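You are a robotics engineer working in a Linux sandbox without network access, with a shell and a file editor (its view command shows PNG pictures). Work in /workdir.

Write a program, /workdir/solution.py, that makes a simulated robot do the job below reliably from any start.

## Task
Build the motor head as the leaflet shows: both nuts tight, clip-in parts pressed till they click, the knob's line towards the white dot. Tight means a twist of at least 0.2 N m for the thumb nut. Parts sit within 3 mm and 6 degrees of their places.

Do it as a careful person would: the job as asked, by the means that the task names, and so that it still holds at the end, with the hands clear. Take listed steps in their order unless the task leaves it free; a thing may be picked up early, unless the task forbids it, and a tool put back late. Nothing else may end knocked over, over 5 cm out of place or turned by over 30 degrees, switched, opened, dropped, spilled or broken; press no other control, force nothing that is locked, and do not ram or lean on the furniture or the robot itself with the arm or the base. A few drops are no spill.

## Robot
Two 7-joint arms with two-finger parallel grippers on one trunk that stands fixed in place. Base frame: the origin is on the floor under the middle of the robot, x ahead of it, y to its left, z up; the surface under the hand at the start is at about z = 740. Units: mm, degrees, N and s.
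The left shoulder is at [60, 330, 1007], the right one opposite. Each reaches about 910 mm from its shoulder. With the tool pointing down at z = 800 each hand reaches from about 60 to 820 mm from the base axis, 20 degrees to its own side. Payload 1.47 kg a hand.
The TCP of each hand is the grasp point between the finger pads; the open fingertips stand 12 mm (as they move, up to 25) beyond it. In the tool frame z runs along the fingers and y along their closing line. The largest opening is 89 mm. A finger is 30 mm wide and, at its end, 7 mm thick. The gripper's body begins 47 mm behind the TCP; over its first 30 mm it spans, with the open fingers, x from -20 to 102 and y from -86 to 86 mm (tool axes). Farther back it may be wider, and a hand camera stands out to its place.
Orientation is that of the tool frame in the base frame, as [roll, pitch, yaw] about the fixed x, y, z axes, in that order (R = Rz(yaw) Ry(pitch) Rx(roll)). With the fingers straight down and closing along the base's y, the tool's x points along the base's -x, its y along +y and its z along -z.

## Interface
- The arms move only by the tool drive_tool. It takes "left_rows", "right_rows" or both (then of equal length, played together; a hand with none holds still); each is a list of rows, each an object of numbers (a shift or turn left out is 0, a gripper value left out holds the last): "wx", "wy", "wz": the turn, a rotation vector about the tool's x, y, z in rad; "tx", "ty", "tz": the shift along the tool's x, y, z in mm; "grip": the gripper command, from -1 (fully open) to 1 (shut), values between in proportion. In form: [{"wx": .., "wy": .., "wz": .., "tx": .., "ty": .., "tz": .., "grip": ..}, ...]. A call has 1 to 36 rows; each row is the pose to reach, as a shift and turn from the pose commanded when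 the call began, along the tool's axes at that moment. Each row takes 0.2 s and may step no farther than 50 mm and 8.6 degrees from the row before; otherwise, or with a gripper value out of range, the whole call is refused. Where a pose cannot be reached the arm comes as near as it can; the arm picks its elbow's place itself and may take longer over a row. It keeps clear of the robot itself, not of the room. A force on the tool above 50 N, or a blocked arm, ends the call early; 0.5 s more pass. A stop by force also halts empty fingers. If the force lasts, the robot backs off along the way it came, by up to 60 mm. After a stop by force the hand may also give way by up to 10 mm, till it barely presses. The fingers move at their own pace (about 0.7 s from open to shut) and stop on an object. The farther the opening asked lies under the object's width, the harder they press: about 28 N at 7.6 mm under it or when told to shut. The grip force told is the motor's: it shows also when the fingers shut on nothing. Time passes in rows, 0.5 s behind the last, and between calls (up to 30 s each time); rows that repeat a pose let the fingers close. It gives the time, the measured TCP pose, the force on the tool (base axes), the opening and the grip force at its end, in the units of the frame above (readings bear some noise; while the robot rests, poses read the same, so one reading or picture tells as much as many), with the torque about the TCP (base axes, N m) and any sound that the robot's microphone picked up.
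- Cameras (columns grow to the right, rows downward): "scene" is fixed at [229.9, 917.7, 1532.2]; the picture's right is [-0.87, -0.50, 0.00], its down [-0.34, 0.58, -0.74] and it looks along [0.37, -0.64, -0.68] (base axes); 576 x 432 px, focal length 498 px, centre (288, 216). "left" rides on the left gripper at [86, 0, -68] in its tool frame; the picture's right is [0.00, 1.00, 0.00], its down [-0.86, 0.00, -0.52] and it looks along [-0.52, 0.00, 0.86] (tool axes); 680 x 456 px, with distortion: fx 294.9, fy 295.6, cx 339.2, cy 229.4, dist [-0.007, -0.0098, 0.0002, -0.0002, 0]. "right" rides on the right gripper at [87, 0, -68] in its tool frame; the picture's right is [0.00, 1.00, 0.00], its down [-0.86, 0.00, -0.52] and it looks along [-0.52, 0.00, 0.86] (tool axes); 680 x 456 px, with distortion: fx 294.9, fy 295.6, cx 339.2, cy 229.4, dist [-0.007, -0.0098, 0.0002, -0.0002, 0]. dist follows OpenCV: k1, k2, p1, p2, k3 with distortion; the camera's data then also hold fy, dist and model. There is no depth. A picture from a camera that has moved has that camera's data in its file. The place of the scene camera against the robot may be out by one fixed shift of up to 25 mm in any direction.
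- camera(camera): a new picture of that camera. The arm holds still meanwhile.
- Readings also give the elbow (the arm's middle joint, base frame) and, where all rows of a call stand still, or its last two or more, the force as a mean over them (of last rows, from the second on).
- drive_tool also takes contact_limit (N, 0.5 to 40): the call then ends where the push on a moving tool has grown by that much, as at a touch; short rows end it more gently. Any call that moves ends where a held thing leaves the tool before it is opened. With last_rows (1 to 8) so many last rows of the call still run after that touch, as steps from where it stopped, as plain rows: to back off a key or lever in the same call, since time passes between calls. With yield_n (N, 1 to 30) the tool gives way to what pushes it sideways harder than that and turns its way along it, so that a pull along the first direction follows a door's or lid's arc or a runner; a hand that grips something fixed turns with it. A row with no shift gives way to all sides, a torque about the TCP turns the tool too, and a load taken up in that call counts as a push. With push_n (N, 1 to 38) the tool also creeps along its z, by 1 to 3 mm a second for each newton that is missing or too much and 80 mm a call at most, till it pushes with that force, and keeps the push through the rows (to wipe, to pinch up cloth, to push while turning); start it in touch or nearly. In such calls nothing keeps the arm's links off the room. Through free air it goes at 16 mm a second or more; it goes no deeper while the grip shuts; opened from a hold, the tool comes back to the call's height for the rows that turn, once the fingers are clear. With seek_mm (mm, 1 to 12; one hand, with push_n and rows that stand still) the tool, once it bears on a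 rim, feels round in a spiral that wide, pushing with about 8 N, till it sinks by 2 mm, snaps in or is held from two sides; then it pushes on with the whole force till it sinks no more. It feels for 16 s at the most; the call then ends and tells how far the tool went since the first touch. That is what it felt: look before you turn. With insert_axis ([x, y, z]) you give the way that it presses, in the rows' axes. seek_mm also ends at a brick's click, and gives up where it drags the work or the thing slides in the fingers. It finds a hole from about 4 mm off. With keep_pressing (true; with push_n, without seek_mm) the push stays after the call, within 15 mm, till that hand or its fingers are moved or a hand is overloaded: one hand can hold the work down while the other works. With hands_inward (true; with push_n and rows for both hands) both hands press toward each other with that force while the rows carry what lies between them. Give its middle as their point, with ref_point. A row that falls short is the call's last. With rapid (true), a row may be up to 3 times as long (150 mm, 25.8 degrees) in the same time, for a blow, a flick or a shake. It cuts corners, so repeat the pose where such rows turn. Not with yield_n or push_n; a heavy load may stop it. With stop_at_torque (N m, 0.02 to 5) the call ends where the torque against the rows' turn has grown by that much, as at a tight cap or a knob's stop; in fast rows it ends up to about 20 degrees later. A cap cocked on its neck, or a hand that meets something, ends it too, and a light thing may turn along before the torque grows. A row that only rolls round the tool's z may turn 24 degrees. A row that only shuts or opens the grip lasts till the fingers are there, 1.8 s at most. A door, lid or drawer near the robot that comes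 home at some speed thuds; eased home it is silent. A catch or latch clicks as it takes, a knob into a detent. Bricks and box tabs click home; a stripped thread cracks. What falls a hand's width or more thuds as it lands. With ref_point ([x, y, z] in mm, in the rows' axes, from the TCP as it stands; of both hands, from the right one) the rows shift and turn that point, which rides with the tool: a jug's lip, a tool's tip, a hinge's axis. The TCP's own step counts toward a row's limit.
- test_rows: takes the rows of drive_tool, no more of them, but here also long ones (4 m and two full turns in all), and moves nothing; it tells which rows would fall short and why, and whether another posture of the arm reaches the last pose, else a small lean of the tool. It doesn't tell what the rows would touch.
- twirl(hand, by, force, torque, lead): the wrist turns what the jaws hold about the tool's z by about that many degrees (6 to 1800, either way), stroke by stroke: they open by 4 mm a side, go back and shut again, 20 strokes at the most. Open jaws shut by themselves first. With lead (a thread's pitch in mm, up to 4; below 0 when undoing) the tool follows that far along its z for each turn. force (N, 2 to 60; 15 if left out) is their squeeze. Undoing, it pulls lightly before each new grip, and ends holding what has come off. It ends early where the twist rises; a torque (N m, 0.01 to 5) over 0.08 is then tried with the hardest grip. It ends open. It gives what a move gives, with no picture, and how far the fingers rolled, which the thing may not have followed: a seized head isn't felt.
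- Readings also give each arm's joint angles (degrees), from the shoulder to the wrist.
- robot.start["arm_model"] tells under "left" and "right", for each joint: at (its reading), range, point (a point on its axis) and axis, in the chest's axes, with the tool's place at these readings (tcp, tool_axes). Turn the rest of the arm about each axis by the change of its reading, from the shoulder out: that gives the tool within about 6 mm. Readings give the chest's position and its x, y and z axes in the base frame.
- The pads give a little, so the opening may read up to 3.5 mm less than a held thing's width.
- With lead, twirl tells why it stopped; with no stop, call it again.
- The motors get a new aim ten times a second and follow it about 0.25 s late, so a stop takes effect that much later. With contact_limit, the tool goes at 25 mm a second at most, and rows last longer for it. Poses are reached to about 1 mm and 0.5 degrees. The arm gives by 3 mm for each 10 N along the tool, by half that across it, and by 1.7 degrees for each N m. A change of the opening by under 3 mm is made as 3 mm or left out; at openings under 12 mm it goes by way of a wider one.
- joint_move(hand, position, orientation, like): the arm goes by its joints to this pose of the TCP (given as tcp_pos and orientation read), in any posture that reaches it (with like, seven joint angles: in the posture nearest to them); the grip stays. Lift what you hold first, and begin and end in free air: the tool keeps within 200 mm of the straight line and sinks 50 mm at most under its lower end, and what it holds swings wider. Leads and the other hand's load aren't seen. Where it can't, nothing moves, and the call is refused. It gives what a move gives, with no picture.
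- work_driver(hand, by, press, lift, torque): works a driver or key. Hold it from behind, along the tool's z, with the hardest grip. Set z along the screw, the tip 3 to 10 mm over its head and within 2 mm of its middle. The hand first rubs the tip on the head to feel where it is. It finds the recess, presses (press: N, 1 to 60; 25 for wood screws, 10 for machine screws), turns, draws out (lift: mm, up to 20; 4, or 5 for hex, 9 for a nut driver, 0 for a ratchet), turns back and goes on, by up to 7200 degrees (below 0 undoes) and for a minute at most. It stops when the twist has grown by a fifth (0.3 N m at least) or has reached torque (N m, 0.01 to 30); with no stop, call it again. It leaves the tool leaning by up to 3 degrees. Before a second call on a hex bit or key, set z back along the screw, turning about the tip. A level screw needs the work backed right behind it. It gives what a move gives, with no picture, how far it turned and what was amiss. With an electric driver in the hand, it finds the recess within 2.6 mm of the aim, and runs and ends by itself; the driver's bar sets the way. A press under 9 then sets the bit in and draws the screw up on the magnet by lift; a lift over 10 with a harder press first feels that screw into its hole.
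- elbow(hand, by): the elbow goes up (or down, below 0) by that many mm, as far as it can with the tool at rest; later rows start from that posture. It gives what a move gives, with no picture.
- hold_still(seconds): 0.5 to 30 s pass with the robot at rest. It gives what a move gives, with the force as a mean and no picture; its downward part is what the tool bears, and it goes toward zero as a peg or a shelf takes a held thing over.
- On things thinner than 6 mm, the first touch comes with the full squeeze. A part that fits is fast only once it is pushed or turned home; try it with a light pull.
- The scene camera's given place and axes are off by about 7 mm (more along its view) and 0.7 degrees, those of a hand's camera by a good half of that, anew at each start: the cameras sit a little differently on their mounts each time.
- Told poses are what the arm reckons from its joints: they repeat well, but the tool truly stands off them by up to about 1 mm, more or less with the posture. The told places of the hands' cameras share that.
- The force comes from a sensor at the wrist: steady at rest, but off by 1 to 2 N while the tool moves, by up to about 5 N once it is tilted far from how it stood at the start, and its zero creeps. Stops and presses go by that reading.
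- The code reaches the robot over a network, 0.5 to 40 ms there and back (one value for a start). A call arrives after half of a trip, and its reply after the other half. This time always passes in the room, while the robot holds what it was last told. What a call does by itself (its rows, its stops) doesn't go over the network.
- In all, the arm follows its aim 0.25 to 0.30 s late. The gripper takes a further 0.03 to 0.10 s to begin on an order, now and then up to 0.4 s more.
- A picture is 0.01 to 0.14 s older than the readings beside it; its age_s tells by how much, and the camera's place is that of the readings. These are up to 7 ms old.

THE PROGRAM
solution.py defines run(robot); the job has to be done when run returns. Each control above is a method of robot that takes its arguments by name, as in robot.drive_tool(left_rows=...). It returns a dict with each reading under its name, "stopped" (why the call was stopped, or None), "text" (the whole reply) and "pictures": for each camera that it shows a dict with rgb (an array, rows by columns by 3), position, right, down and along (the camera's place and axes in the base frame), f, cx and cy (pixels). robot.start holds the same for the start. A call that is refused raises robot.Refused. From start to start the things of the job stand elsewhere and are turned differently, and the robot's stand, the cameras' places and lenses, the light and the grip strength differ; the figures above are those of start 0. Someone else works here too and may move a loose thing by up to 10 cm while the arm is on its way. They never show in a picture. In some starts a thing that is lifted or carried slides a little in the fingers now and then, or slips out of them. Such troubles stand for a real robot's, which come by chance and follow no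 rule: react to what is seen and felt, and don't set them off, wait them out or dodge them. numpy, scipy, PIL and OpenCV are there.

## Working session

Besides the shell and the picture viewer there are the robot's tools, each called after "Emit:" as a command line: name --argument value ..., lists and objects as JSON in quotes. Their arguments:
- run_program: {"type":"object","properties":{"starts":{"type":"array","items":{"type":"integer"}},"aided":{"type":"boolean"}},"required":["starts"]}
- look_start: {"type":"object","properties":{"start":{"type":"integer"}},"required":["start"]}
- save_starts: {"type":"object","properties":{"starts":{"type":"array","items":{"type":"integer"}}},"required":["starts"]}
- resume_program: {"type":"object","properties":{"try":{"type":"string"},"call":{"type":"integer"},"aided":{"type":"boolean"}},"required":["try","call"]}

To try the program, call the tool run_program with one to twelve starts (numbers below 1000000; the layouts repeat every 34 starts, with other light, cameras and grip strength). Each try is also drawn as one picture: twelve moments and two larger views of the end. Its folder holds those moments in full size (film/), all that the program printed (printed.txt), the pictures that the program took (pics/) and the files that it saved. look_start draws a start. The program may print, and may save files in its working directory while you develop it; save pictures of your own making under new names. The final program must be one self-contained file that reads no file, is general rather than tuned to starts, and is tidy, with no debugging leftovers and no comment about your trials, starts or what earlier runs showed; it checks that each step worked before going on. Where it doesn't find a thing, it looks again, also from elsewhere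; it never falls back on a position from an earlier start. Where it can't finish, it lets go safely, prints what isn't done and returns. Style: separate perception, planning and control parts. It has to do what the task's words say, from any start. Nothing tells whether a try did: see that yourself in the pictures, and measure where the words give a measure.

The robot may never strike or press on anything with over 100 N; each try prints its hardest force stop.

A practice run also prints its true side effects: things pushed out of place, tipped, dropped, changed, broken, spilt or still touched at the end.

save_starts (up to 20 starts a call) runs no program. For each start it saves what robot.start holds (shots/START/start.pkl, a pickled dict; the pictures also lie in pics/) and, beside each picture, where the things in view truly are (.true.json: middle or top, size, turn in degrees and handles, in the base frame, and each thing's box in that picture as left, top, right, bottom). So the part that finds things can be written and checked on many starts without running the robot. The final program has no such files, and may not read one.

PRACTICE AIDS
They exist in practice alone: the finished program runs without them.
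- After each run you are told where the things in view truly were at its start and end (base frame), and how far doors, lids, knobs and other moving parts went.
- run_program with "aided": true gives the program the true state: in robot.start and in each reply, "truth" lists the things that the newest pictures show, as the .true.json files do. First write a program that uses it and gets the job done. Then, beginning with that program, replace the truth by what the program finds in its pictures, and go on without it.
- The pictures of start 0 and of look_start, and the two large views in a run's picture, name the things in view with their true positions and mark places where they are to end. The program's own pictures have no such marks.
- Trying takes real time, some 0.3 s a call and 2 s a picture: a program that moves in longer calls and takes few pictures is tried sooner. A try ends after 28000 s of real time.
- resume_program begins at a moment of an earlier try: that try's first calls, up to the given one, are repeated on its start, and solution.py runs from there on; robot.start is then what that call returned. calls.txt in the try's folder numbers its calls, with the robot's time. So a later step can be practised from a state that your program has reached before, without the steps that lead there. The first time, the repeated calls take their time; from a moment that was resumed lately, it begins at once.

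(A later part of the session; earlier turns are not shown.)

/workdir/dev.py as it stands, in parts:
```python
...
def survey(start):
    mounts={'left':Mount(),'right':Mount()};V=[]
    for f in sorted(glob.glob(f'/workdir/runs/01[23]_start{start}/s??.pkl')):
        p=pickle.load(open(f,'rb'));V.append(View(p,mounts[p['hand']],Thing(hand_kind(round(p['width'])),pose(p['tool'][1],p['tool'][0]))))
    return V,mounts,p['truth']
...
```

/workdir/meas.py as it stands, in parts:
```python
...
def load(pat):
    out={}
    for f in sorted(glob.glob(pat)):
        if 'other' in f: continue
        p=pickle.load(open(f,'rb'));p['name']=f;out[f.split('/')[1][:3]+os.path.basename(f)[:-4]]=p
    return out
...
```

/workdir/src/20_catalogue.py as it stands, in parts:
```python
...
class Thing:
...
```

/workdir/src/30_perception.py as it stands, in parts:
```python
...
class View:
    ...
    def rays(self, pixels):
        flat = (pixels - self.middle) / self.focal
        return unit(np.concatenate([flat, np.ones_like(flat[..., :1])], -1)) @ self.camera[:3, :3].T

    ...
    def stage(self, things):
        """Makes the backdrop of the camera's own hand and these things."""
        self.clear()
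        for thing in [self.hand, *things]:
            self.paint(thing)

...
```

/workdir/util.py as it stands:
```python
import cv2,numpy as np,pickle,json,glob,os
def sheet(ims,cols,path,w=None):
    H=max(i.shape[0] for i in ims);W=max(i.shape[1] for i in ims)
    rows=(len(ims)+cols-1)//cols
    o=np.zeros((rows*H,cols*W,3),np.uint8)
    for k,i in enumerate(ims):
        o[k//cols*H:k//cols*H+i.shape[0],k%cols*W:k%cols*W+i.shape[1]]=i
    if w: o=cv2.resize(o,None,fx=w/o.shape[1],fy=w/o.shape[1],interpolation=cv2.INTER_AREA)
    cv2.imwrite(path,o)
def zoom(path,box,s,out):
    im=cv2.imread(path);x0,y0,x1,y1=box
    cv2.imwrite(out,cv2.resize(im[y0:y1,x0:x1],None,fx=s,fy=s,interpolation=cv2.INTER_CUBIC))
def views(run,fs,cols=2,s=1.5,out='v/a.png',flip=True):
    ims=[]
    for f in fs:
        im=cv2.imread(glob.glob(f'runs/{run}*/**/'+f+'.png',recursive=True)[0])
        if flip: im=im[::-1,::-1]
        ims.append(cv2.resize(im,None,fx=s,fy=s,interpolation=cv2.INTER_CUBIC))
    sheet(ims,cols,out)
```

```bash
cd /workdir && cat src/20_catalogue.py src/30_perception.py dev.py
```

```text
# ======================================================================================
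# Catalogue: what the things look like, how they may lie, where they are held and where they belong
# ======================================================================================

ORANGE, RED, YELLOW, GREEN, BLUE, NAVY, WHITE, GREY, BLACK, TABLE, ANY = range(11)

UPRIGHT, UPSIDE_DOWN = np.eye(4), turn(X, 180)
ON_X_SIDE, ON_Y_SIDE = turn(Y, 90), turn(X, 90)


@dataclass(eq=False)
class Grip:
    """A place to hold a part: the pads close along an axis of the part, on a patch of its faces."""
    axis: np.ndarray
    width: float
    centre: tuple
    patch: tuple             # the patch's size across and along the part's z
    penalty: float = 0.0


@dataclass(eq=False)
class Kind:
    """One kind of thing. Its frame has z along the way it is put in, and the origin at its foot."""
    name: str
    shape: Shape
    colour: int
    order: int = 1           # how often it looks the same in one turn about z; 0 if it is round
    rests: tuple = (UPRIGHT,)
    rare_rests: tuple = ()
    reversible: bool = False
    grips: tuple = ()
    entry: float = 0.0       # its way from the mouth of its place down to its seat
    clips: bool = False
    press_at: tuple = ((0, 0),)

    def resting(self, rest):
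        """The pose in which it lies so on the plane z = 0, with its middle over the origin."""
        centred = rest @ shift(*-self.shape.centre)
        return shift(z=-moved(centred, self.shape.hull)[:, 2].min()) @ centred

    def symmetries(self, steps=12):
        """The turns that leave it looking the same."""
        count = self.order or steps
        turns = [turn(Z, 360 * k / count) for k in range(count)]
        if self.reversible:
            turns += [t @ shift(z=self.shape.high[2]) @ UPSIDE_DOWN for t in turns]
        return turns


@dataclass(eq=False)
class Thing:
    kind: Kind
    pose: np.ndarray

    @property
    def centre(self):
        return moved(self.pose, self.kind.shape.centre)


def mirrored(make):
    return [make(1), make(-1)]


def mark(size, z, colour, at=(0, 0), **options):
    return Solid(size, (z, z), colour, at, **options)


DECK_FLOOR, COVER_TOP = 8.0, 132.0

DECK = Kind("deck", Shape([
    Solid(241, (0, DECK_FLOOR), BLACK, edges=False),
    Solid(247, (7, 16), ORANGE, hole=241),
    Solid(139, (DECK_FLOOR, 30), BLACK, hole=133),
    Solid(55.5, (DECK_FLOOR, 14.5), BLACK, hole=49.6),
    *mirrored(lambda s: Solid((29.4, 63.6), (DECK_FLOOR, 26), BLACK, (86 * s, 0), hole=(23.3, 57.6))),
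    Solid((67.5, 23.3), (DECK_FLOOR, 18), BLACK, (0, -86), hole=(61.5, 17.5)),
    Solid((71.4, 27.3), (DECK_FLOOR, 26), BLACK, (0, 87), hole=(65.3, 21.3)),
    Solid(31, (DECK_FLOOR, 22), WHITE, (-62, -62), hole=24),
    Solid((29.4, 29.4), (DECK_FLOOR, 18), WHITE, (62, -62), hole=(23.2, 23.2)),
    *mirrored(lambda s: Solid((36, 34), (0, 15), BLACK, (142 * s, 0), bevel=2)),
    *mirrored(lambda s: mark(11, 15, BLACK, (144 * s, 0))),
    *mirrored(lambda s: Solid(14, (DECK_FLOOR, 138), BLACK, (61 * s, 61))),
    *mirrored(lambda s: Solid(6, (138, 156), ANY, (61 * s, 61))),
], 4), ORANGE)

COVER = Kind("cover", Shape([
    Solid(232, (0, 6), BLACK, edges=False),
    Solid(237, (6, 18), ORANGE),
    *[Solid(229 - 5.5 * k, (18 + 28 * k, 46 + 28 * k), BLACK, edges=False) for k in range(4)],
    Solid(210, (COVER_TOP - 2, COVER_TOP), BLACK),
    Solid(52, (COVER_TOP, 148.5), BLACK, hole=44),
    Solid(5.7, (COVER_TOP, 143), ANY, (44, -58)),
    mark((33, 40), COVER_TOP, ORANGE, (-42, -60), hole=(24, 31)),
    mark(5.4, COVER_TOP, WHITE, (44, -35)),
    mark(10.5, COVER_TOP, BLACK, (0, -78)),
    *mirrored(lambda s: mark(7.8, COVER_TOP, BLACK, (61 * s, 61))),
    *mirrored(lambda s: mark((15, 24), COVER_TOP, BLACK, (70 * s, 0))),
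], 4), BLACK, grips=(Grip(Y, 52, (0, 0, 140.5), (6, 16)),), entry=16)

RACK = Kind("rack", Shape([
    Solid((200, 40), (0, 22), GREY, bevel=1.5),
    Solid((226, 30), (0, 3), ANY, edges=False),
    *[mark(size, 22, BLACK, (x, 0)) for size, x in ((11, -84), (11, -27), (10.2, 25), ((23.3, 30.4), 77))],
]), GREY)

LEAFLET = Kind("leaflet", Shape([
    Solid((430, 305), (-4, 0), ANY),
    mark((430, 305), 0, WHITE, edges=False),
], 12), WHITE, rests=(turn(X, 60),))

POST = Kind("cord post", Shape([
    Solid(9.4, (0, 13), ORANGE, bevel=1), Solid(15.7, (13, 39), ORANGE), Solid(25, (39, 45), ORANGE, bevel=2),
], 2), ORANGE, order=0, rests=(turn(Y, 80),), rare_rests=(UPSIDE_DOWN,),
    grips=(Grip(Y, 25, (0, 0, 42), (4, 4)),), entry=13, clips=True)

BOARD = Kind("speed board", Shape([
    Solid((60, 16), (0, 10.5), BLACK, bevel=1), Solid((68, 2), (10.5, 56), GREEN, (0, 3)),
    Solid((26, 10), (20, 50), ANY, (15, -3)), Solid((19, 7), (41, 51), YELLOW, (-18, -1.5)),
]), GREEN, rests=(UPRIGHT, ON_Y_SIDE), rare_rests=(turn(X, -95),),
    grips=(Grip(X, 68, (0, 3, 34), (2, 44)),), entry=10, clips=True, press_at=((0, 3),))

CAPACITOR = Kind("capacitor", Shape([
    Solid(22, (0, 46), NAVY, bevel=1), mark(19, 46, WHITE),
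], 2), NAVY, order=0, rests=(UPRIGHT, ON_X_SIDE), rare_rests=(UPSIDE_DOWN,),
    grips=(Grip(Y, 22, (0, 0, 23), (4, 44)),), entry=14, clips=True)

RELAY = Kind("relay", Shape([
    Solid((22, 22), (0, 30), YELLOW, bevel=1.5),
], 2), YELLOW, order=4, rests=(UPRIGHT, ON_X_SIDE), reversible=True,
    grips=(Grip(Y, 22, (0, 0, 15), (19, 27)),), entry=10, clips=True)

SILENCER = Kind("silencer", Shape([
    Solid((22, 56), (0, 66), GREY, bevel=2),
]), GREY, order=2, rare_rests=(ON_X_SIDE, ON_Y_SIDE), reversible=True,
    grips=(Grip(X, 22, (0, 0, 33), (52, 62)), Grip(Y, 56, (0, 0, 33), (18, 62), 4)), entry=18)

FILTER = Kind("exhaust filter", Shape([
    Solid((64, 20), (0, 60), GREEN, hole=None, bevel=1),
    Solid((52, 20.6), (6, 52), ANY, edges=False),
]), GREEN, order=2, rare_rests=(ON_X_SIDE, ON_Y_SIDE),
    grips=(Grip(Y, 20, (0, 0, 30), (60, 58)), Grip(X, 64, (0, 0, 30), (18, 58), 4)), entry=18)

GASKET = Kind("gasket", Shape([
    Solid(92, (0, 10), RED, hole=59, bevel=1),
]), RED, order=0, reversible=True, grips=(Grip(Y, 20.6, (0, 35.7, 5), (4, 10)),), entry=6.5, press_at=((0, 38),))

MOTOR = Kind("motor", Shape([
    Solid(129, (0, 40), ANY, bevel=4), Solid((80, 60), (40, 78), BLACK, bevel=4),
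    Solid(56, (78, 88), ANY, edges=False), Solid((97, 27.5), (88, 98.4), BLACK, bevel=2),
    Solid((118, 14), (78, 90), ANY, edges=False), Solid(28, (98.4, 113), WHITE, bevel=1),
]), BLACK, order=2, grips=(Grip(Y, 60, (0, 0, 59), (70, 30)),), entry=12)

MOUNT = Kind("motor mount", Shape([
    Solid(42, (0, 15), BLUE, hole=30.5, bevel=1),
], 2), BLUE, order=0, rare_rests=(ON_X_SIDE,), reversible=True,
    grips=(Grip(Y, 42, (0, 0, 7.5), (4, 14)),), entry=14.5, press_at=((0, 18),))

NUT = Kind("thumb nut", Shape([
    Solid(13.7, (0, 7), ANY), Solid(27, (7, 18), WHITE, bevel=1), mark(6, 18, BLACK),
], 2), WHITE, order=0, rare_rests=(UPSIDE_DOWN,), grips=(Grip(Y, 27, (0, 0, 12.5), (4, 10)),), entry=10)

LAMP = Kind("pilot lens", Shape([
    Solid(8.6, (0, 11.7), BLACK, bevel=1), Solid(14, (11.7, 17), GREEN), Solid(14, (13, 22.3), GREEN, bevel=2.5),
], 1.5), GREEN, order=0, rests=(ON_X_SIDE,), rare_rests=(UPSIDE_DOWN,),
    grips=(Grip(Y, 14, (0, 0, 16), (4, 8)),), entry=11.7, clips=True)

ROCKER = Kind("rocker", Shape([
    Solid((21.5, 28.7), (0, 16.8), BLACK), Solid((26, 33), (16.8, 19), BLACK), Solid((18, 25), (19, 25), RED, bevel=1),
], 2), RED, order=2, rests=(UPRIGHT, turn(Y, 82), turn(X, 82)), rare_rests=(UPSIDE_DOWN,),
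    grips=(Grip(X, 26, (0, 0, 18), (33, 2)), Grip(Y, 33, (0, 0, 18), (26, 2))), entry=16.8, clips=True)

KNOB = Kind("knob", Shape([
    Solid(29.7, (0, 17.8), GREY, bevel=1.5), mark((3, 13), 17.8, WHITE, (0, 7)),
], 1.5), GREY, rare_rests=(UPSIDE_DOWN, ON_X_SIDE), grips=(Grip(Y, 29.7, (0, 0, 9), (4, 15)),), entry=10, clips=True)

PAD = Kind("air filter pad", Shape([
    Solid(41, (0, 15), YELLOW, bevel=1.5),
], 2), YELLOW, order=0, rare_rests=(ON_X_SIDE,), reversible=True,
    grips=(Grip(Y, 41, (0, 0, 7.5), (4, 13)),), entry=16)

CAP = Kind("vent cap", Shape([
    Solid(59, (0, 15), ORANGE, bevel=2), mark(6, 15, BLACK), mark(42, 15, ANY, hole=30, edges=False),
], 2.5), ORANGE, order=0, rare_rests=(UPSIDE_DOWN,), grips=(Grip(Y, 59, (0, 0, 7.5), (4, 13)),), entry=10, clips=True)

HANDLE = Kind("handle", Shape([
    Solid((160, 26), (49.5, 63.5), ORANGE, bevel=3),
    *mirrored(lambda s: Solid((20, 26), (8.6, 49.5), ORANGE, (70 * s, 0), bevel=2)),
    *mirrored(lambda s: Solid((13.4, 22), (0, 8.6), ORANGE, (70 * s, 0), bevel=1)),
]), ORANGE, order=2, rests=(UPRIGHT, ON_Y_SIDE), rare_rests=(UPSIDE_DOWN,),
    grips=(Grip(Y, 26, (0, 0, 56.5), (60, 9)), Grip(X, 20, (70, 0, 28), (22, 38), 10)), entry=8.6, clips=True,
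    press_at=((0, 0),))

# Places in the rack in which a part stands upright.
NESTS = ((POST, shift(-84, 0, 9)), (POST, shift(-27, 0, 9)), (LAMP, shift(25, 0, 10.3)), (ROCKER, shift(77, 0, 5.2)))

# The leaflet's steps in their order: the part, what it goes onto, and its seat in that thing's frame.
STEPS = (
    (POST, DECK, shift(-144, 0, 2)), (POST, DECK, shift(144, 0, 2)),
    (BOARD, DECK, shift(0, -86, DECK_FLOOR)),
    (CAPACITOR, DECK, shift(-62, -62, DECK_FLOOR)), (RELAY, DECK, shift(62, -62, DECK_FLOOR)),
    (SILENCER, DECK, shift(-86, 0, DECK_FLOOR)), (SILENCER, DECK, shift(86, 0, DECK_FLOOR)),
    (FILTER, DECK, shift(0, 87, DECK_FLOOR)),
    (GASKET, DECK, shift(0, 0, DECK_FLOOR)),
    (MOTOR, DECK, shift(0, 0, DECK_FLOOR + 10)),
    (MOUNT, DECK, shift(0, 0, DECK_FLOOR + 10 + 98.4)),
    (COVER, DECK, shift(0, 0, DECK_FLOOR)),
    (NUT, COVER, shift(-61, 61, COVER_TOP)), (NUT, COVER, shift(61, 61, COVER_TOP)),
    (LAMP, COVER, shift(0, -78, COVER_TOP - 11.7)), (ROCKER, COVER, shift(-42, -60, COVER_TOP - 16.8)),
    (KNOB, COVER, shift(44, -58, COVER_TOP + 1)),
    (PAD, COVER, shift(0, 0, COVER_TOP)),
    (CAP, COVER, shift(0, 0, COVER_TOP + 6.5)),
    (HANDLE, COVER, shift(0, 0, COVER_TOP - 8.6)),
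)

OPEN = 88.8


def fingertip(opening):
    """How far the fingertips stand beyond the TCP."""
    return np.sqrt(55.0 ** 2 - (opening / 2 - 9) ** 2) - 30.04


@functools.lru_cache(maxsize=None)
def hand_kind(opening):
    """The gripper, its camera and the wrist in the tool frame."""
    tip, side = fingertip(opening), opening / 2

    def finger(s):
        return [Solid((31, 7), (tip - 42, tip), BLACK, (0, s * (side + 3.5))),
                Solid((17, 12), (tip - 42, tip - 7), BLACK, (0, s * (side + 6)), edges=False),
                Solid((28, 22), (tip - 58, tip - 34), BLACK, (0, s * (side + 8)), edges=False),
                Solid((28, side + 42), (tip - 85, tip - 52), BLACK, (0, s * (side + 42) / 2), edges=False)]
    return Kind("hand", Shape([
        *finger(1), *finger(-1),
        Solid((56, 100), (-80, -46), BLACK, edges=False), Solid((78, 100), (-150, -80), BLACK, edges=False),
        Solid((34, 38), (-132, -83), BLACK, (-46, 0), edges=False),
        Solid((46, 46), (-105, -60), BLACK, (90, 0), edges=False),
        Solid((70, 30), (-165, -105), BLACK, (65, 0), edges=False),
        Solid(96, (-290, -150), ANY, edges=False),
    ], 6), BLACK)


# ======================================================================================
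# Perception
# ======================================================================================

COARSE = 2  # pixels of a picture to one of its backdrop, each way


class View:
    """One picture of a hand's camera, freed of distortion, with what is known to be in it."""

    def __init__(self, picture, mount, hand):
        self.mount, self.hand = mount, hand
        axes = np.stack([picture["right"], picture["down"], picture["along"]], 1)
        self.told = pose(Rotation.from_matrix(axes).as_matrix(), picture["position"])
        self.focal = np.array([picture["f"], picture.get("fy", picture["f"])])
        self.middle = np.array([picture["cx"], picture["cy"]]) - 0.5
        lens = np.array([[self.focal[0], 0, self.middle[0]], [0, self.focal[1], self.middle[1]], [0, 0, 1]])
        self.size = np.array(picture["rgb"].shape[1::-1])
        maps = cv2.initUndistortRectifyMap(lens, np.asarray(picture.get("dist", np.zeros(5)), float), None, lens,
                                           tuple(self.size), cv2.CV_32FC1)
        straight = cv2.remap(picture["rgb"].astype(np.float32), *maps, cv2.INTER_CUBIC, borderMode=cv2.BORDER_REPLICATE)
        self.image = cv2.GaussianBlur(np.clip(straight, 0, 255), (0, 0), 0.6)
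        self.colours = None
        self.clear()

    @property
    def camera(self):
        return self.told @ self.mount.pose

    @property
    def eye(self):
        return self.camera[:3, 3]

    def project(self, points):
        """Pixels of points, and whether they are in the picture."""
        local = moved(inverse(self.camera), points)
        pixels = local[..., :2] / np.maximum(local[..., 2:], 1) * self.focal + self.middle
        return pixels, (local[..., 2] > 15) & (np.abs(pixels - self.size / 2) < self.size / 2 - 3).all(-1)

    def rays(self, pixels):
        flat = (pixels - self.middle) / self.focal
        return unit(np.concatenate([flat, np.ones_like(flat[..., :1])], -1)) @ self.camera[:3, :3].T

    def clear(self):
        """Forgets the backdrop: the depth, the owner and the colour of what is known at each pixel."""
        shape = self.size[::-1] // COARSE
        self.depth, self.owner, self.shown = np.full(shape, np.inf, np.float32), np.zeros(shape, np.int64), np.full(shape, -1, np.int8)

    def paint(self, thing):
        """Adds a thing to the backdrop."""
        back, to_camera = inverse(thing.pose), inverse(self.camera) @ thing.pose
        eye = moved(back, self.eye)
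        for solid in thing.kind.shape.solids:
            local = moved(to_camera, solid.hull_points())
            if local[:, 2].max() < 15 or (thing is self.hand and solid.clearance(eye) < 10):
                continue
            pixels = (local[:, :2] / np.maximum(local[:, 2:], 5) * self.focal + self.middle) / COARSE
            low, high = (np.clip(p, 0, self.size // COARSE).astype(int) for p in (pixels.min(0), pixels.max(0) + 1))
            if (high <= low).any():
                continue
            grid = np.stack(np.meshgrid(np.arange(low[0], high[0]), np.arange(low[1], high[1])), -1)
            rays = self.rays((grid.reshape(-1, 2) + 0.5) * COARSE - 0.5) @ back[:3, :3].T
            depth = solid.hit(eye, np.where(np.abs(rays) < 1e-9, 1e-9, rays)).reshape(grid.shape[:2])
            window = np.s_[low[1]:high[1], low[0]:high[0]]
            nearer = depth < self.depth[window]
            self.depth[window][nearer], self.owner[window][nearer] = depth[nearer], id(thing)
            self.shown[window][nearer] = solid.colour

    def stage(self, things):
        """Makes the backdrop of the camera's own hand and these things."""
        self.clear()
        for thing in [self.hand, *things]:
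            self.paint(thing)

    def cell(self, pixels):
        """Indices into the backdrop."""
        cells = np.clip((pixels + 0.5) / COARSE, 0, self.size // COARSE - 1).astype(int)
        return cells[..., 1], cells[..., 0]

    def hidden(self, pixels, ranges, thing=None):
        """Whether something else stands before points at these pixels and distances."""
        cell = self.cell(pixels)
        return (self.depth[cell] < ranges - 2) & (self.owner[cell] != id(thing))

    def sample(self, layer, pixels):
        pixels = pixels.astype(np.float32)
        return cv2.remap(layer, pixels[..., 0], pixels[..., 1], cv2.INTER_LINEAR, borderMode=cv2.BORDER_REPLICATE)


@dataclass(eq=False)
class Mount:
    """How a camera truly sits against its told place."""
    pose: np.ndarray = field(default_factory=lambda: np.eye(4))


def find_edges(view, thing, reach):
    """Pairs the thing's edges with those of a picture, within about that many pixels.

    Gives the points, the pixels that each moves per mm of shift, how far off the picture's edge is, and a weight.
    """
    shape, eye = thing.kind.shape, view.eye
    local_eye = moved(inverse(thing.pose), eye)
    points, tangents, probes, owner, outline = shape.contours(local_eye)
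    points, tangents = moved(thing.pose, points), tangents @ thing.pose[:3, :3].T
    pixels, seen = view.project(points)
    ranges = np.linalg.norm(points - eye, axis=1)
    for nudge in ((0, 0), (3, 0), (-3, 0), (0, 3), (0, -3)):
        seen &= ~view.hidden(pixels + nudge, ranges - 2 * any(nudge), thing)
    seen[seen] = ~np.isfinite(shape.hit(probes[seen], unit(local_eye - probes[seen])))
    if seen.sum() < 4:
        return None
    points, tangents, pixels, outline = points[seen], tangents[seen], pixels[seen], outline[seen]
    along = unit(view.project(points + 0.3 * tangents)[0] - pixels)
    across = np.stack([-along[:, 1], along[:, 0]], 1)
    gains = np.stack([dot(view.project(points + 0.1 * axis)[0] - pixels, across) / 0.1 for axis in (X, Y, Z)], 1)
    steps = np.arange(-np.ceil(2.5 * reach) - 1, np.ceil(2.5 * reach) + 1.1, 0.5)
    line = pixels[:, None] + steps[:, None] * across[:, None]
    profile = sum(view.sample(view.image, line + k * along[:, None]) for k in (-1.2, 0, 1.2)) / 3
    slope, steps = np.linalg.norm(profile[:, 2:] - profile[:, :-2], axis=2), steps[1:-1]
    peaks = (slope[:, 1:-1] >= slope[:, 2:]) & (slope[:, 1:-1] > slope[:, :-2])
    merit = np.sqrt(slope[:, 1:-1]) * peaks * np.exp(-0.5 * (steps[1:-1] / reach) ** 2)
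    rows, best = np.arange(len(merit)), merit.argmax(1) + 1
    before, peak, after = (slope[rows, best + k] for k in (-1, 0, 1))
    offsets = steps[best] + 0.25 * (before - after) / np.minimum(before - 2 * peak + after, -1e-6)
    weights = np.clip((peak - 3) / 15, 0, 1) * (merit.max(1) > 0) * np.where(outline, 1, 0.6)
    return points, gains, offsets, weights


PLANAR = np.diag([10, 10, 0, 0, 0, 0.15])
FREE = np.diag([5, 5, 5, 0.08, 0.08, 0.15])


def fit_edges(things, views, freedom=PLANAR, reaches=(3, 2, 1.5, 1, 1), mounts=()):
    """Moves things, and the mounts of cameras, till the things' edges lie on those of the pictures.

    The columns of freedom are the shifts and turns that a thing may make, each of its likely size.
    Gives for each thing the share of its edges that the pictures bear out.
    """
    mount_freedom = np.diag([3, 3, 3, 0.008, 0.008, 0.008])
    starts = {item: 6 * k for k, item in enumerate([*things, *mounts])}
    total = np.zeros(6 * len(starts))
    for reach in reaches:
        normal, pull, support = np.eye(len(total)), -total, {thing: [0.0, 1e-9] for thing in things}
        for view, thing in itertools.product(views, things):
            found = find_edges(view, thing, reach)
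            if found is None:
                continue
            points, gains, offsets, weights = found
            support[thing][0] += ((np.abs(offsets) < 1.2) & (weights > 0.1)).sum()
            support[thing][1] += len(offsets)
            rows = np.c_[gains, np.cross(points - thing.centre, gains)] @ freedom
            index = starts[thing] + np.arange(6)
            if view.mount in starts:
                axes = view.camera[:3, :3]
                rows = np.c_[rows, -np.c_[gains @ axes, np.cross(points - view.eye, gains) @ axes] @ mount_freedom]
                index = np.r_[index, starts[view.mount] + np.arange(6)]
            weighted = rows * (weights / (1 + (offsets / (0.6 * reach)) ** 2) / reach ** 2)[:, None]
            normal[np.ix_(index, index)] += weighted.T @ rows
            pull[index] += weighted.T @ offsets
        step = np.linalg.solve(normal, pull)
        total = total + step
        for thing in things:
            thing.pose = twisted(thing.pose, freedom @ step[starts[thing]:][:6], thing.centre)
        for mount in mounts:
            mount.pose = mount.pose @ twisted(np.eye(4), mount_freedom @ step[starts[mount]:][:6], np.zeros(3))
    return [support[thing][0] / support[thing][1] for thing in things]
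"""dev: loads src modules + helpers"""
import os;os.environ['OMP_NUM_THREADS']='1';os.environ['OPENBLAS_NUM_THREADS']='1'
import glob,pickle,time,sys
for _f in sorted(glob.glob('/workdir/src/*.py')): exec(compile(open(_f).read(),_f,'exec'))
from util import sheet
cv2.setNumThreads(1)
np.set_printoptions(precision=2,suppress=True,linewidth=170)
NAMES={'head deck':DECK,'motor gasket':GASKET,'built motor':MOTOR,'motor mount':MOUNT,'exhaust filter':FILTER,'head cover':COVER,'air filter pad':PAD,'silencer block':SILENCER,'cord post':POST,'speed board':BOARD,'round capacitor':CAPACITOR,'square relay':RELAY,'thumb nut':NUT,'red rocker':ROCKER,'pilot lens':LAMP,'speed knob':KNOB}
def survey(start):
    mounts={'left':Mount(),'right':Mount()};V=[]
    for f in sorted(glob.glob(f'/workdir/runs/01[23]_start{start}/s??.pkl')):
        p=pickle.load(open(f,'rb'));V.append(View(p,mounts[p['hand']],Thing(hand_kind(round(p['width'])),pose(p['tool'][1],p['tool'][0]))))
    return V,mounts,p['truth']
def overlay(v,things,s=1.5,hand=False):
    im=cv2.resize(v.image.astype(np.uint8)[...,::-1],None,fx=s,fy=s,interpolation=cv2.INTER_CUBIC)
    for t in list(things)+([v.hand] if hand else []):
        f=find_edges(v,t,1)
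        if f is None: continue
        for p in (v.project(f[0])[0]+.5)*s-.5: cv2.circle(im,(int(p[0]*8),int(p[1]*8)),5,(255,255,0),-1,cv2.LINE_AA,3)
    return im
def crop(v,t,size=300,things=None):
    uv=v.project(moved(t.pose,t.kind.shape.hull))[0];lo,hi=uv.min(0),uv.max(0);c=(lo+hi)/2;h=min((hi-lo).max()*.62+4,340)
    M=np.array([[2*h/size,0,c[0]-h],[0,2*h/size,c[1]-h]],'f');im=cv2.warpAffine(v.image.astype(np.uint8),M,(size,size),flags=cv2.INTER_CUBIC|cv2.WARP_INVERSE_MAP)[...,::-1].copy()
    for tt in things or [t]:
        f=find_edges(v,tt,1)
        if f is not None:
            for p in (v.project(f[0])[0]-c+h)*size/2/h: cv2.circle(im,(int(p[0]*8),int(p[1]*8)),6,(255,255,0),-1,cv2.LINE_AA,3)
    return im
```

```bash
cd /workdir && cat util.py base.py exph.py exp4.py show.sh; ls runs | tr '\n' ' '; nproc; free -g | head -2
```

```text
import cv2,numpy as np,pickle,json,glob,os
def sheet(ims,cols,path,w=None):
    H=max(i.shape[0] for i in ims);W=max(i.shape[1] for i in ims)
    rows=(len(ims)+cols-1)//cols
    o=np.zeros((rows*H,cols*W,3),np.uint8)
    for k,i in enumerate(ims):
        o[k//cols*H:k//cols*H+i.shape[0],k%cols*W:k%cols*W+i.shape[1]]=i
    if w: o=cv2.resize(o,None,fx=w/o.shape[1],fy=w/o.shape[1],interpolation=cv2.INTER_AREA)
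    cv2.imwrite(path,o)
def zoom(path,box,s,out):
    im=cv2.imread(path);x0,y0,x1,y1=box
    cv2.imwrite(out,cv2.resize(im[y0:y1,x0:x1],None,fx=s,fy=s,interpolation=cv2.INTER_CUBIC))
def views(run,fs,cols=2,s=1.5,out='v/a.png',flip=True):
    ims=[]
    for f in fs:
        im=cv2.imread(glob.glob(f'runs/{run}*/**/'+f+'.png',recursive=True)[0])
        if flip: im=im[::-1,::-1]
        ims.append(cv2.resize(im,None,fx=s,fy=s,interpolation=cv2.INTER_CUBIC))
    sheet(ims,cols,out)
import numpy as np, cv2, pickle, time
from scipy.spatial.transform import Rotation as Rot
np.set_printoptions(precision=2,suppress=True,linewidth=160)
DOWN=np.diag([-1.,1,-1])
def Rz(a): return Rot.from_euler('z',a,degrees=True).as_matrix()
def Ry(a): return Rot.from_euler('y',a,degrees=True).as_matrix()
def Rx(a): return Rot.from_euler('x',a,degrees=True).as_matrix()
class X:
    def __init__(s,robot):
        s.r=robot; s.last=dict(robot.start); s.n=0
    def upd(s,o):
        s.last.update(o); return o
    def pose(s,h):
        return np.array(s.last[h+'_tcp_pos'],float),Rot.from_euler('xyz',s.last[h+'_orientation'],degrees=True).as_matrix()
    def go(s,h,p,R=None,grip=None,step=40,rs=8,hold=1,**kw):
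        for _ in range(5):
            p0,R0=s.pose(h)
            if R is None: R=R0
            d=R0.T@(np.array(p,float)-p0); w=Rot.from_matrix(R0.T@R).as_rotvec()
            n=int(max(1,np.ceil(np.linalg.norm(d)/step),np.ceil(np.degrees(np.linalg.norm(w))/rs)))
            m=min(n,36-hold)
            rows=[]
            for i in list(range(1,m+1))+[m]*hold:
                r=dict(zip(('tx','ty','tz','wx','wy','wz'),map(float,list(d*i/n)+list(w*i/n))))
                if grip is not None: r['grip']=grip
                rows.append(r)
            o=s.upd(s.r.drive_tool(**{h+'_rows':rows},**kw))
            if m==n or o['stopped']: break
        p0,R0=s.pose(h)
        print('go',h,np.array(p,float),'err',p0-p,round(np.degrees(Rot.from_matrix(R0.T@R).magnitude()),2),o['stopped'],'F',o[h+'_ft_force'],'w',o[h+'_grip_width'],o.get(h+'_joint angles'))
        return o
    def shot(s,c,name):
        o=s.upd(s.r.camera(camera=c)); pic=o['pictures'][c]
        pic=dict(pic); pic['truth']=o.get('truth')
        if c!='scene': pic['tool']=s.pose(c)
        pickle.dump(pic,open(name+'.pkl','wb')); cv2.imwrite(name+'.png',pic['rgb'][...,::-1]); return o
    def campose(s,eye,along,down):
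        a=np.array(along,float);a/=np.linalg.norm(a);d=np.array(down,float);d-=a*(a@d);d/=np.linalg.norm(d)
        C=np.stack([np.cross(d,a),d,a],1)
        T=np.array([[0,1,0],[-.857,0,-.516],[-.516,0,.857]]).T
        R=C@T.T
        R=Rot.from_matrix(R).as_matrix()
        return np.array(eye)-R@np.array([86.5,0,-68]),R
def vrot(axis,a):
    c,s=np.cos(a),np.sin(a);M=np.zeros(np.shape(a)+(3,3));i,j,k={'z':(0,1,2),'y':(2,0,1)}[axis]
    M[...,i,i]=c;M[...,j,j]=c;M[...,j,i]=s;M[...,i,j]=-s;M[...,k,k]=1;return M
LIM=np.array([[-175,175],[-116,118],[-175,175],[-3,181],[-175,175],[-95,178],[-175,175.]])
def ik(h,p,R):
    sg=1 if h=='right' else -1;S=np.array([60,-330.*sg,1007]);a=np.array([52.5,0,293]);b=np.array([-77.5,0,342.5])
    q7=np.radians(np.arange(-172,173,2.));R6=R@np.diag([-1,-1,1.])@vrot('z',-q7)
    W=p-S-R6@np.array([-76,0,246.8]);d2=(W**2).sum(1);la,lb=np.linalg.norm(a),np.linalg.norm(b)
    with np.errstate(invalid='ignore'):
        q4=np.arccos((d2-la*la-lb*lb)/(2*la*lb))+np.arctan2(a[0],a[2])-np.arctan2(b[0],b[2])
        c=vrot('y',-q4)@a+b;v=np.einsum('nji,nj->ni',R6,W);out=[];el=[]
        for s6 in(1,-1):
            q6=np.arctan2(-v[:,0],v[:,2])+s6*np.arccos(c[:,2]/np.hypot(v[:,0],v[:,2]))
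            R5=R6@vrot('y',-q6);w=np.einsum('nji,nj->ni',R5,W);q5=np.arctan2(c[:,1],c[:,0])-np.arctan2(w[:,1],w[:,0])
            R3=R5@vrot('z',-q5)@vrot('y',-q4)
            for s2 in(1,-1):
                q2=s2*np.arccos(np.clip(R3[:,2,2],-1,1));q1=np.arctan2(s2*R3[:,1,2],s2*R3[:,0,2]);q3=np.arctan2(s2*R3[:,2,1],-s2*R3[:,2,0])
                out.append(np.stack([sg*q1,q2,sg*q3,q4,sg*q5,q6,sg*q7],1));el.append(S+R3@a)
    Q=(np.degrees(np.concatenate(out))+180)%360-180;E=np.concatenate(el)
    m=np.minimum(Q-LIM[:,0],LIM[:,1]-Q).min(1);ok=(m>3)&(Q[:,3]>32)
    Q,E,m=Q[ok],E[ok],m[ok]
    if not len(Q): return None
    cost=np.maximum(0,30-m)*3-(E[:,2]-1007)*.3+np.abs(Q[:,[0,2,4]]).sum(1)*.15
    return Q[cost.argmin()]
def jm(x,h,p,R):
    q=ik(h,np.array(p,float),R)
    if q is None: print('no ik',h,p); return None
    t=time.time()
    try: o=x.upd(x.r.joint_move(hand=h,position=[float(v) for v in p],orientation=Rot.from_matrix(R).as_euler('xyz',degrees=True).tolist(),like=q.tolist()))
    except x.r.Refused as e: print('refused',h,p,e); return None
    print('jm',h,np.round(p),'err',x.pose(h)[0]-p,o['stopped'],'q',q.round(),'dq',(np.array(o[h+'_joint angles'])-q).round(),'t',o['time'],round(time.time()-t,2))
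    return o
def view(x,h,name,c,dist,tilt=0,az=0,roll=0,safe=None):
    al=Rz(az)@np.array([np.sin(np.radians(tilt)),0,-np.cos(np.radians(tilt))])
    dn=Rz(az)@np.array([np.cos(np.radians(tilt)),0,np.sin(np.radians(tilt))])
    dn=Rot.from_rotvec(al*np.radians(roll)).apply(dn)
    p,R=x.campose(np.array(c)-al*dist,al,dn)
    if ik(h,p,R) is None: print('no ik',name); return
    if safe and p[2]<safe:
        up=np.array([p[0],p[1],safe])
        if jm(x,h,up,R) is None: return
        x.go(h,p,R,hold=2)
    elif jm(x,h,p,R) is None: return
    t=time.time();x.shot(h,name);print(name,'shot',round(time.time()-t,2))
    if safe and p[2]<safe: x.go(h,up,R)
def say(o,tag=''):
    t=o['text'];keep=[l for l in t.split('\n') if not any(k in l for k in('right_','joint angles','elbow','chest','left_orientation','truth','joints allow','grip_force'))]
    print('   >>',tag,' | '.join(keep).replace('left_','')[:700])
def tool(yaw,tilt=0,az=0):
    return Rot.from_rotvec(Rz(az)@[0,-1,0]*np.radians(tilt)).as_matrix()@Rz(yaw)@DOWN
def still(x,h,n,grip=None,**k):
    r={} if grip is None else {'grip':grip}
    o=x.upd(x.r.drive_tool(**{h+'_rows':[dict(r,tx=0.)]*n},**k));return o
def G(w): return float(np.clip(1-w/44.4,-1,1))
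def truth(x,name):
    o=x.r.camera(camera='scene');print('TRUTH',[(t['name'],t['centre'],t['yaw'],t['tilt']) for t in o['truth'] if any(n in t['name'] for n in name)])
def pick(x,h,p,R,w0,up=120):
    p=np.array(p,float)
    jm(x,h,p+[0,0,up],R);x.go(h,p+[0,0,40],R,grip=G(w0));x.go(h,p,R,step=15)
    say(still(x,h,1,grip=1.),'grip');x.go(h,p+[0,0,up],R,step=25);say(x.upd(x.r.hold_still(seconds=.5)),'weigh')
SURVEY=[('left',(430,120,1060),(600,180),-140),('left',(620,0,1120),(620,60),-100),('left',(610,180,1130),(620,180),0),('left',(760,430,1110),(720,430),0),
('left',(600,680,1110),(620,620),40),('left',(640,400,1120),(620,330),90),('left',(440,500,1100),(540,500),120),
('right',(430,-200,1060),(600,-150),130),('right',(640,-20,1120),(620,-60),90),('right',(600,-100,1130),(600,-60),0),('right',(760,-230,1110),(760,-230),0),
('right',(620,-400,1110),(640,-330),-70),('right',(440,-330,1100),(540,-300),-110)]
def lookpose(x,eye,t,b):
    return x.campose(eye,np.array([t[0],t[1],740.])-eye,-Rz(b)[:,0])
def run(robot):
    x=X(robot)
    x.go('right',[330,-450,1080],Rz(-50)@DOWN)
    for i,(h,eye,t,b) in enumerate(SURVEY):
        if i==7: jm(x,'left',[330,450,1080],Rz(180)@DOWN)
        p,R=lookpose(x,np.array(eye,float),t,b)
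        if jm(x,h,p,R) is None: continue
        o=robot.camera(camera=h);pic=dict(o['pictures'][h]);pic.update(tool=x.pose(h),width=x.last[h+'_grip_width'],hand=h,truth=robot.start.get('truth'))
        pickle.dump(pic,open('s%02d.pkl'%i,'wb'))
#!/bin/bash
d=$(ls -d runs/* | tail -1)
sed 's/the commanded pose now lies on the row.s line, as far along as the tool got//; s/stopped in row//; s/(left hand): the force on the tool changed by as much as was asked/TOUCH/; s/wrist_torque/T/; s/ft_force/F/; s/tcp_pos/p/; s/grip_width/w/' $d/printed.txt | grep -v '^go\|^jm' | cut -c1-${1:-520}
003_start0 004_start0 005_start0 006_start2 007_start16 008_start16 009_start0 010_start0 011_start0 012_start34 012_start35 012_start36 012_start37 012_start38 012_start39 012_start40 012_start41 012_start42 012_start43 012_start44 012_start45 2
               total        used        free      shared  buff/cache   available
Mem:               3           0           3           0           0           3
```

View /workdir/start0/pics/000_scene.png

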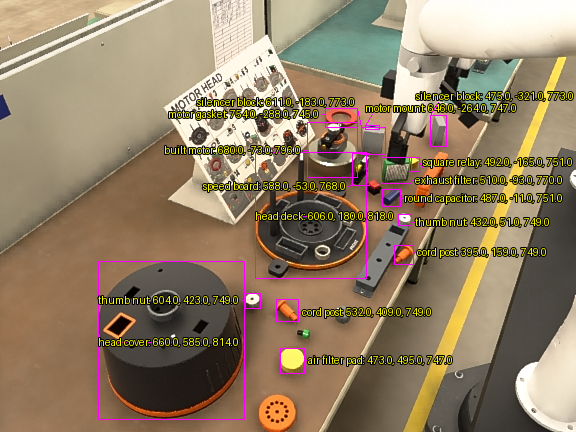

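```bash
cd /workdir && ls -la /tmp/fit.pkl && cp /tmp/fit.pkl fit12.pkl && cat > /tmp/cs.py <<'E'
from dev import *
F=pickle.load(open('fit12.pkl','rb'))
K={k.name:k for k in globals().values() if isinstance(k,Kind)}
S={}
for st,(M,T) in F.items():
    V,mounts,truth=survey(st)
    for h in M: mounts[h].pose=M[h]
    things=[Thing(K[n],p) for n,p in T]
    for v in V:
        v.stage(things)
        im=v.image[::2,::2]
        # table pixels
        g=np.stack(np.meshgrid(np.arange(340),np.arange(228)),-1)*2.+.5
        r=v.rays(g);t=(740-v.eye[2])/np.minimum(r[...,2],-1e-3);P=v.eye+r*t[...,None]
        tab=(P[...,0]>400)&(P[...,0]<850)&(np.abs(P[...,1]-150)<600)&(v.shown<0)
        ref=np.median(im[tab],0)
        S.setdefault((st,'ref'),[]).append(ref)
        S.setdefault((st,'table'),[]).append(im[tab][::50])
        for th in things:
            for c in set(s.colour for s in th.kind.shape.solids):
                m=cv2.erode(((v.owner==id(th))&(v.shown==c)).astype('u1'),np.ones((3,3)))>0
                if m.sum(): S.setdefault((st,th.kind.name,c),[]).append(np.c_[im[m],np.tile(ref,(m.sum(),1))][::max(1,m.sum()//300)])
pickle.dump(S,open('/tmp/cs.pkl','wb'))
for st in F: print(st,np.array(S[st,'ref']).astype(int).tolist())
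E
PYTHONPATH=. python /tmp/cs.py
python - <<'E'
import sys;sys.path.insert(0,'/workdir')
from dev import *
ims=[]
for st in range(34,46):
    V,m,t=survey(st);ims.append(cv2.resize(V[7].image.astype('u1')[::-1,::-1,::-1],None,fx=.62,fy=.62,interpolation=cv2.INTER_AREA))
os.system('rm -f v/*.png');sheet(ims,4,'v/a.png')
E
```

```text
-rw-r--r-- 1 agent agent 26582 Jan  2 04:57 /tmp/fit.pklTraceback (most recent call last):
  File "/tmp/cs.py", line 1, in <module>
    from dev import *
  File "/workdir/dev.py", line 4, in <module>
    for _f in sorted(glob.glob('/workdir/src/*.py')): exec(compile(open(_f).read(),_f,'exec'))
                                                      ~~~~^^^^^^^^^^^^^^^^^^^^^^^^^^^^^^^^^^^^
  File "/workdir/src/10_geometry.py", line 10, in <module>
    import cv2
ModuleNotFoundError: No module named 'cv2'
```

View /workdir/v/a.png

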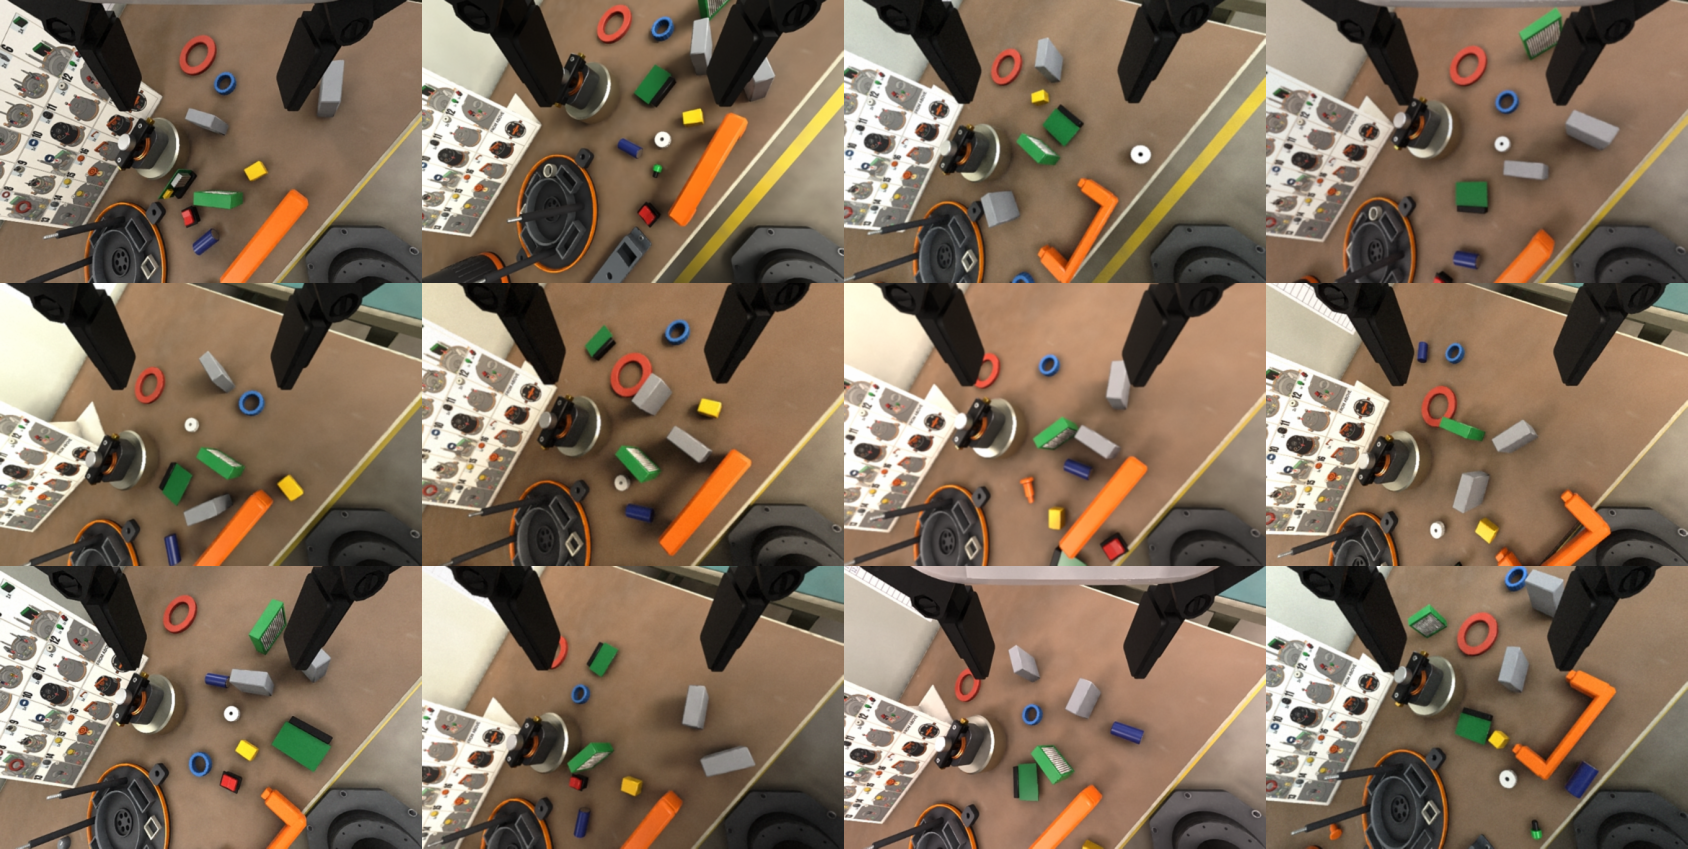

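```bash
cd /workdir && cat > py <<'E'
#!/bin/bash
PYTHONPATH=/workdir:$PYTHONPATH exec python "$@"
E
chmod +x py && ./py /tmp/cs.py | cut -c1-260 && cat > /tmp/cs2.py <<'E'
from dev import *
S=pickle.load(open('/tmp/cs.pkl','rb'))
D={}
for k,v in S.items():
    if len(k)==3 and k[2]!=ANY:
        a=np.vstack(v);D.setdefault(k[1:],[]).append(a)
cn='ORANGE RED YELLOW GREEN BLUE NAVY WHITE GREY BLACK'.split()
for k in sorted(D,key=lambda k:k[1]):
    a=np.vstack(D[k]);n=a[:,:3]/a[:,3:]*np.array([140,110,90])
    hsv=cv2.cvtColor((n/255)[None].astype('f4'),cv2.COLOR_RGB2HSV)[0];h=(hsv[:,0]+60)%360-60
    print(cn[k[1]].ljust(7),k[0].ljust(15),len(a),'h',np.percentile(h,[3,25,75,97]).round(),'s',np.percentile(hsv[:,1],[3,25,75,97]).round(2),'v',np.percentile(hsv[:,2]*255,[3,25,75,97]).round())
a=[]
for k,v in S.items():
    if k[1]=='table':
        for t,r in zip(v,S[k[0],'ref']): a.append(t/r*np.array([140,110,90]))
n=np.vstack(a);hsv=cv2.cvtColor((n/255)[None].astype('f4'),cv2.COLOR_RGB2HSV)[0];h=(hsv[:,0]+60)%360-60
print('table',np.percentile(h,[3,25,75,97]).round(),'s',np.percentile(hsv[:,1],[3,25,75,97]).round(2),'v',np.percentile(hsv[:,2]*255,[3,25,75,97]).round())
E
./py /tmp/cs2.py
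```

```text
34 [[121, 103, 83], [109, 89, 70], [138, 113, 91], [143, 116, 93], [149, 121, 97], [167, 134, 106], [151, 122, 97], [128, 104, 82], [137, 114, 95], [160, 130, 107], [161, 132, 107], [174, 141, 113], [184, 149, 119]]
35 [[113, 92, 67], [110, 88, 65], [107, 86, 62], [104, 83, 60], [108, 87, 64], [113, 90, 67], [111, 88, 64], [125, 101, 73], [119, 99, 77], [118, 97, 73], [134, 111, 85], [135, 109, 82], [132, 106, 78]]
36 [[117, 98, 75], [118, 97, 74], [128, 107, 83], [136, 112, 88], [115, 95, 73], [116, 96, 74], [113, 92, 69], [139, 115, 89], [145, 120, 95], [134, 111, 87], [157, 129, 101], [162, 135, 105], [160, 132, 103]]
37 [[138, 109, 85], [144, 111, 87], [141, 110, 86], [146, 112, 87], [137, 107, 83], [147, 113, 87], [156, 121, 94], [132, 104, 83], [137, 108, 86], [151, 119, 96], [158, 124, 100], [160, 125, 100], [159, 125, 99]]
38 [[111, 91, 67], [123, 98, 73], [116, 93, 69], [112, 90, 67], [116, 92, 69], [110, 88, 64], [116, 94, 68], [132, 106, 78], [125, 101, 75], [137, 113, 86], [153, 124, 95], [146, 120, 92], [146, 118, 90]]
39 [[113, 89, 61], [107, 83, 57], [124, 97, 66], [137, 106, 75], [116, 90, 63], [125, 96, 66], [123, 95, 65], [141, 105, 66], [133, 103, 74], [143, 111, 79], [162, 126, 90], [163, 124, 90], [157, 119, 86]]
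40 [[108, 94, 77], [116, 96, 79], [100, 84, 69], [112, 94, 77], [99, 83, 68], [103, 86, 69], [100, 84, 69], [167, 128, 98], [149, 114, 90], [157, 120, 94], [168, 129, 101], [170, 129, 100], [174, 134, 104]]
41 [[103, 86, 66], [117, 96, 74], [129, 107, 85], [100, 83, 63], [115, 95, 74], [109, 90, 69], [120, 99, 77], [149, 117, 89], [141, 111, 85], [140, 111, 86], [151, 119, 91], [144, 115, 87], [161, 128, 97]]
42 [[123, 102, 82], [112, 91, 72], [135, 111, 90], [156, 128, 104], [140, 113, 91], [153, 122, 96], [152, 122, 97], [146, 121, 97], [165, 137, 113], [168, 138, 112], [156, 128, 105], [174, 142, 114], [168, 138, 110]]
43 [[107, 91, 69], [126, 105, 82], [125, 106, 85], [98, 82, 63], [124, 106, 85], [94, 78, 60], [103, 87, 67], [126, 99, 72], [134, 106, 80], [151, 123, 96], [169, 133, 101], [181, 144, 109], [172, 138, 105]]
44 [[147, 123, 106], [145, 120, 101], [144, 119, 103], [116, 97, 83], [134, 111, 95], [131, 109, 92], [137, 113, 96], [161, 123, 99], [149, 113, 91], [165, 127, 104], [143, 110, 90], [157, 123, 100], [136, 106, 86]]
45 [[102, 86, 66], [112, 93, 71], [112, 93, 71], [114, 95, 74], [114, 94, 73], [118, 97, 75], [116, 95, 74], [121, 100, 77], [126, 106, 85], [132, 110, 87], [137, 115, 91], [156, 130, 103], [144, 119, 94]]
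ORANGE  deck            6088 h [20. 23. 27. 30.] s [0.56 0.77 0.92 0.98] v [ 85. 149. 205. 262.]
ORANGE  cover           4634 h [17. 19. 21. 25.] s [0.62 0.83 0.93 0.96] v [ 80. 161. 222. 290.]
ORANGE  cord post       357 h [17. 20. 22. 25.] s [0.62 0.66 0.9  0.96] v [136. 212. 284. 303.]
RED     gasket          34871 h [4. 6. 6. 7.] s [0.63 0.66 0.69 0.81] v [ 89. 196. 243. 274.]
YELLOW  air filter pad  12657 h [42. 44. 52. 60.] s [0.52 0.59 0.64 0.73] v [130. 235. 283. 310.]
YELLOW  speed board     79 h [40. 40. 42. 44.] s [0.65 0.81 0.87 0.94] v [152. 207. 248. 263.]
YELLOW  relay           904 h [39. 42. 51. 55.] s [0.7  0.77 0.89 0.96] v [ 99. 163. 281. 304.]
GREEN   exhaust filter  21046 h [113. 129. 135. 138.] s [0.37 0.5  0.61 0.68] v [ 60. 131. 177. 195.]
GREEN   speed board     835 h [ 81. 107. 121. 126.] s [0.39 0.53 0.58 0.68] v [24. 53. 62. 98.]
BLUE    motor mount     6745 h [215. 216. 218. 221.] s [0.56 0.6  0.7  0.81] v [ 46.  87. 189. 238.]
WHITE   deck            4403 h [ 3. 24. 34. 41.] s [0.06 0.12 0.2  0.32] v [ 48.  93. 157. 228.]
WHITE   motor           13225 h [-50. -12.  23. 291.] s [0.03 0.05 0.08 0.29] v [ 53. 160. 231. 287.]
WHITE   thumb nut       8515 h [-52. -25.  30. 293.] s [0.02 0.04 0.08 0.16] v [126. 227. 280. 320.]
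WHITE   cover           8 h [-34. -22.  11. 196.] s [0.03 0.03 0.05 0.09] v [225. 237. 267. 280.]
GREY    silencer        58694 h [-54. -19. 258. 294.] s [0.03 0.04 0.09 0.18] v [ 58.  95. 177. 217.]
BLACK   deck            43056 h [-55. -25. 263. 294.] s [0.03 0.05 0.09 0.2 ] v [ 20.  40.  73. 115.]
BLACK   motor           37802 h [-46.  -4.  30. 285.] s [0.03 0.07 0.14 0.3 ] v [ 19.  34.  73. 153.]
BLACK   cover           22126 h [-53. -26.  22. 292.] s [0.04 0.06 0.15 0.31] v [ 23.  34.  67. 103.]
BLACK   speed board     262 h [-9. 14. 31. 63.] s [0.06 0.17 0.46 0.68] v [ 7. 13. 21. 33.]
BLACK   thumb nut       4 h [16. 19. 39. 79.] s [0.17 0.19 0.35 0.74] v [ 1.  6. 55. 57.]
table [ 16.  22.  25. 136.] s [0.1  0.34 0.38 0.66] v [ 65. 122. 155. 211.]
```

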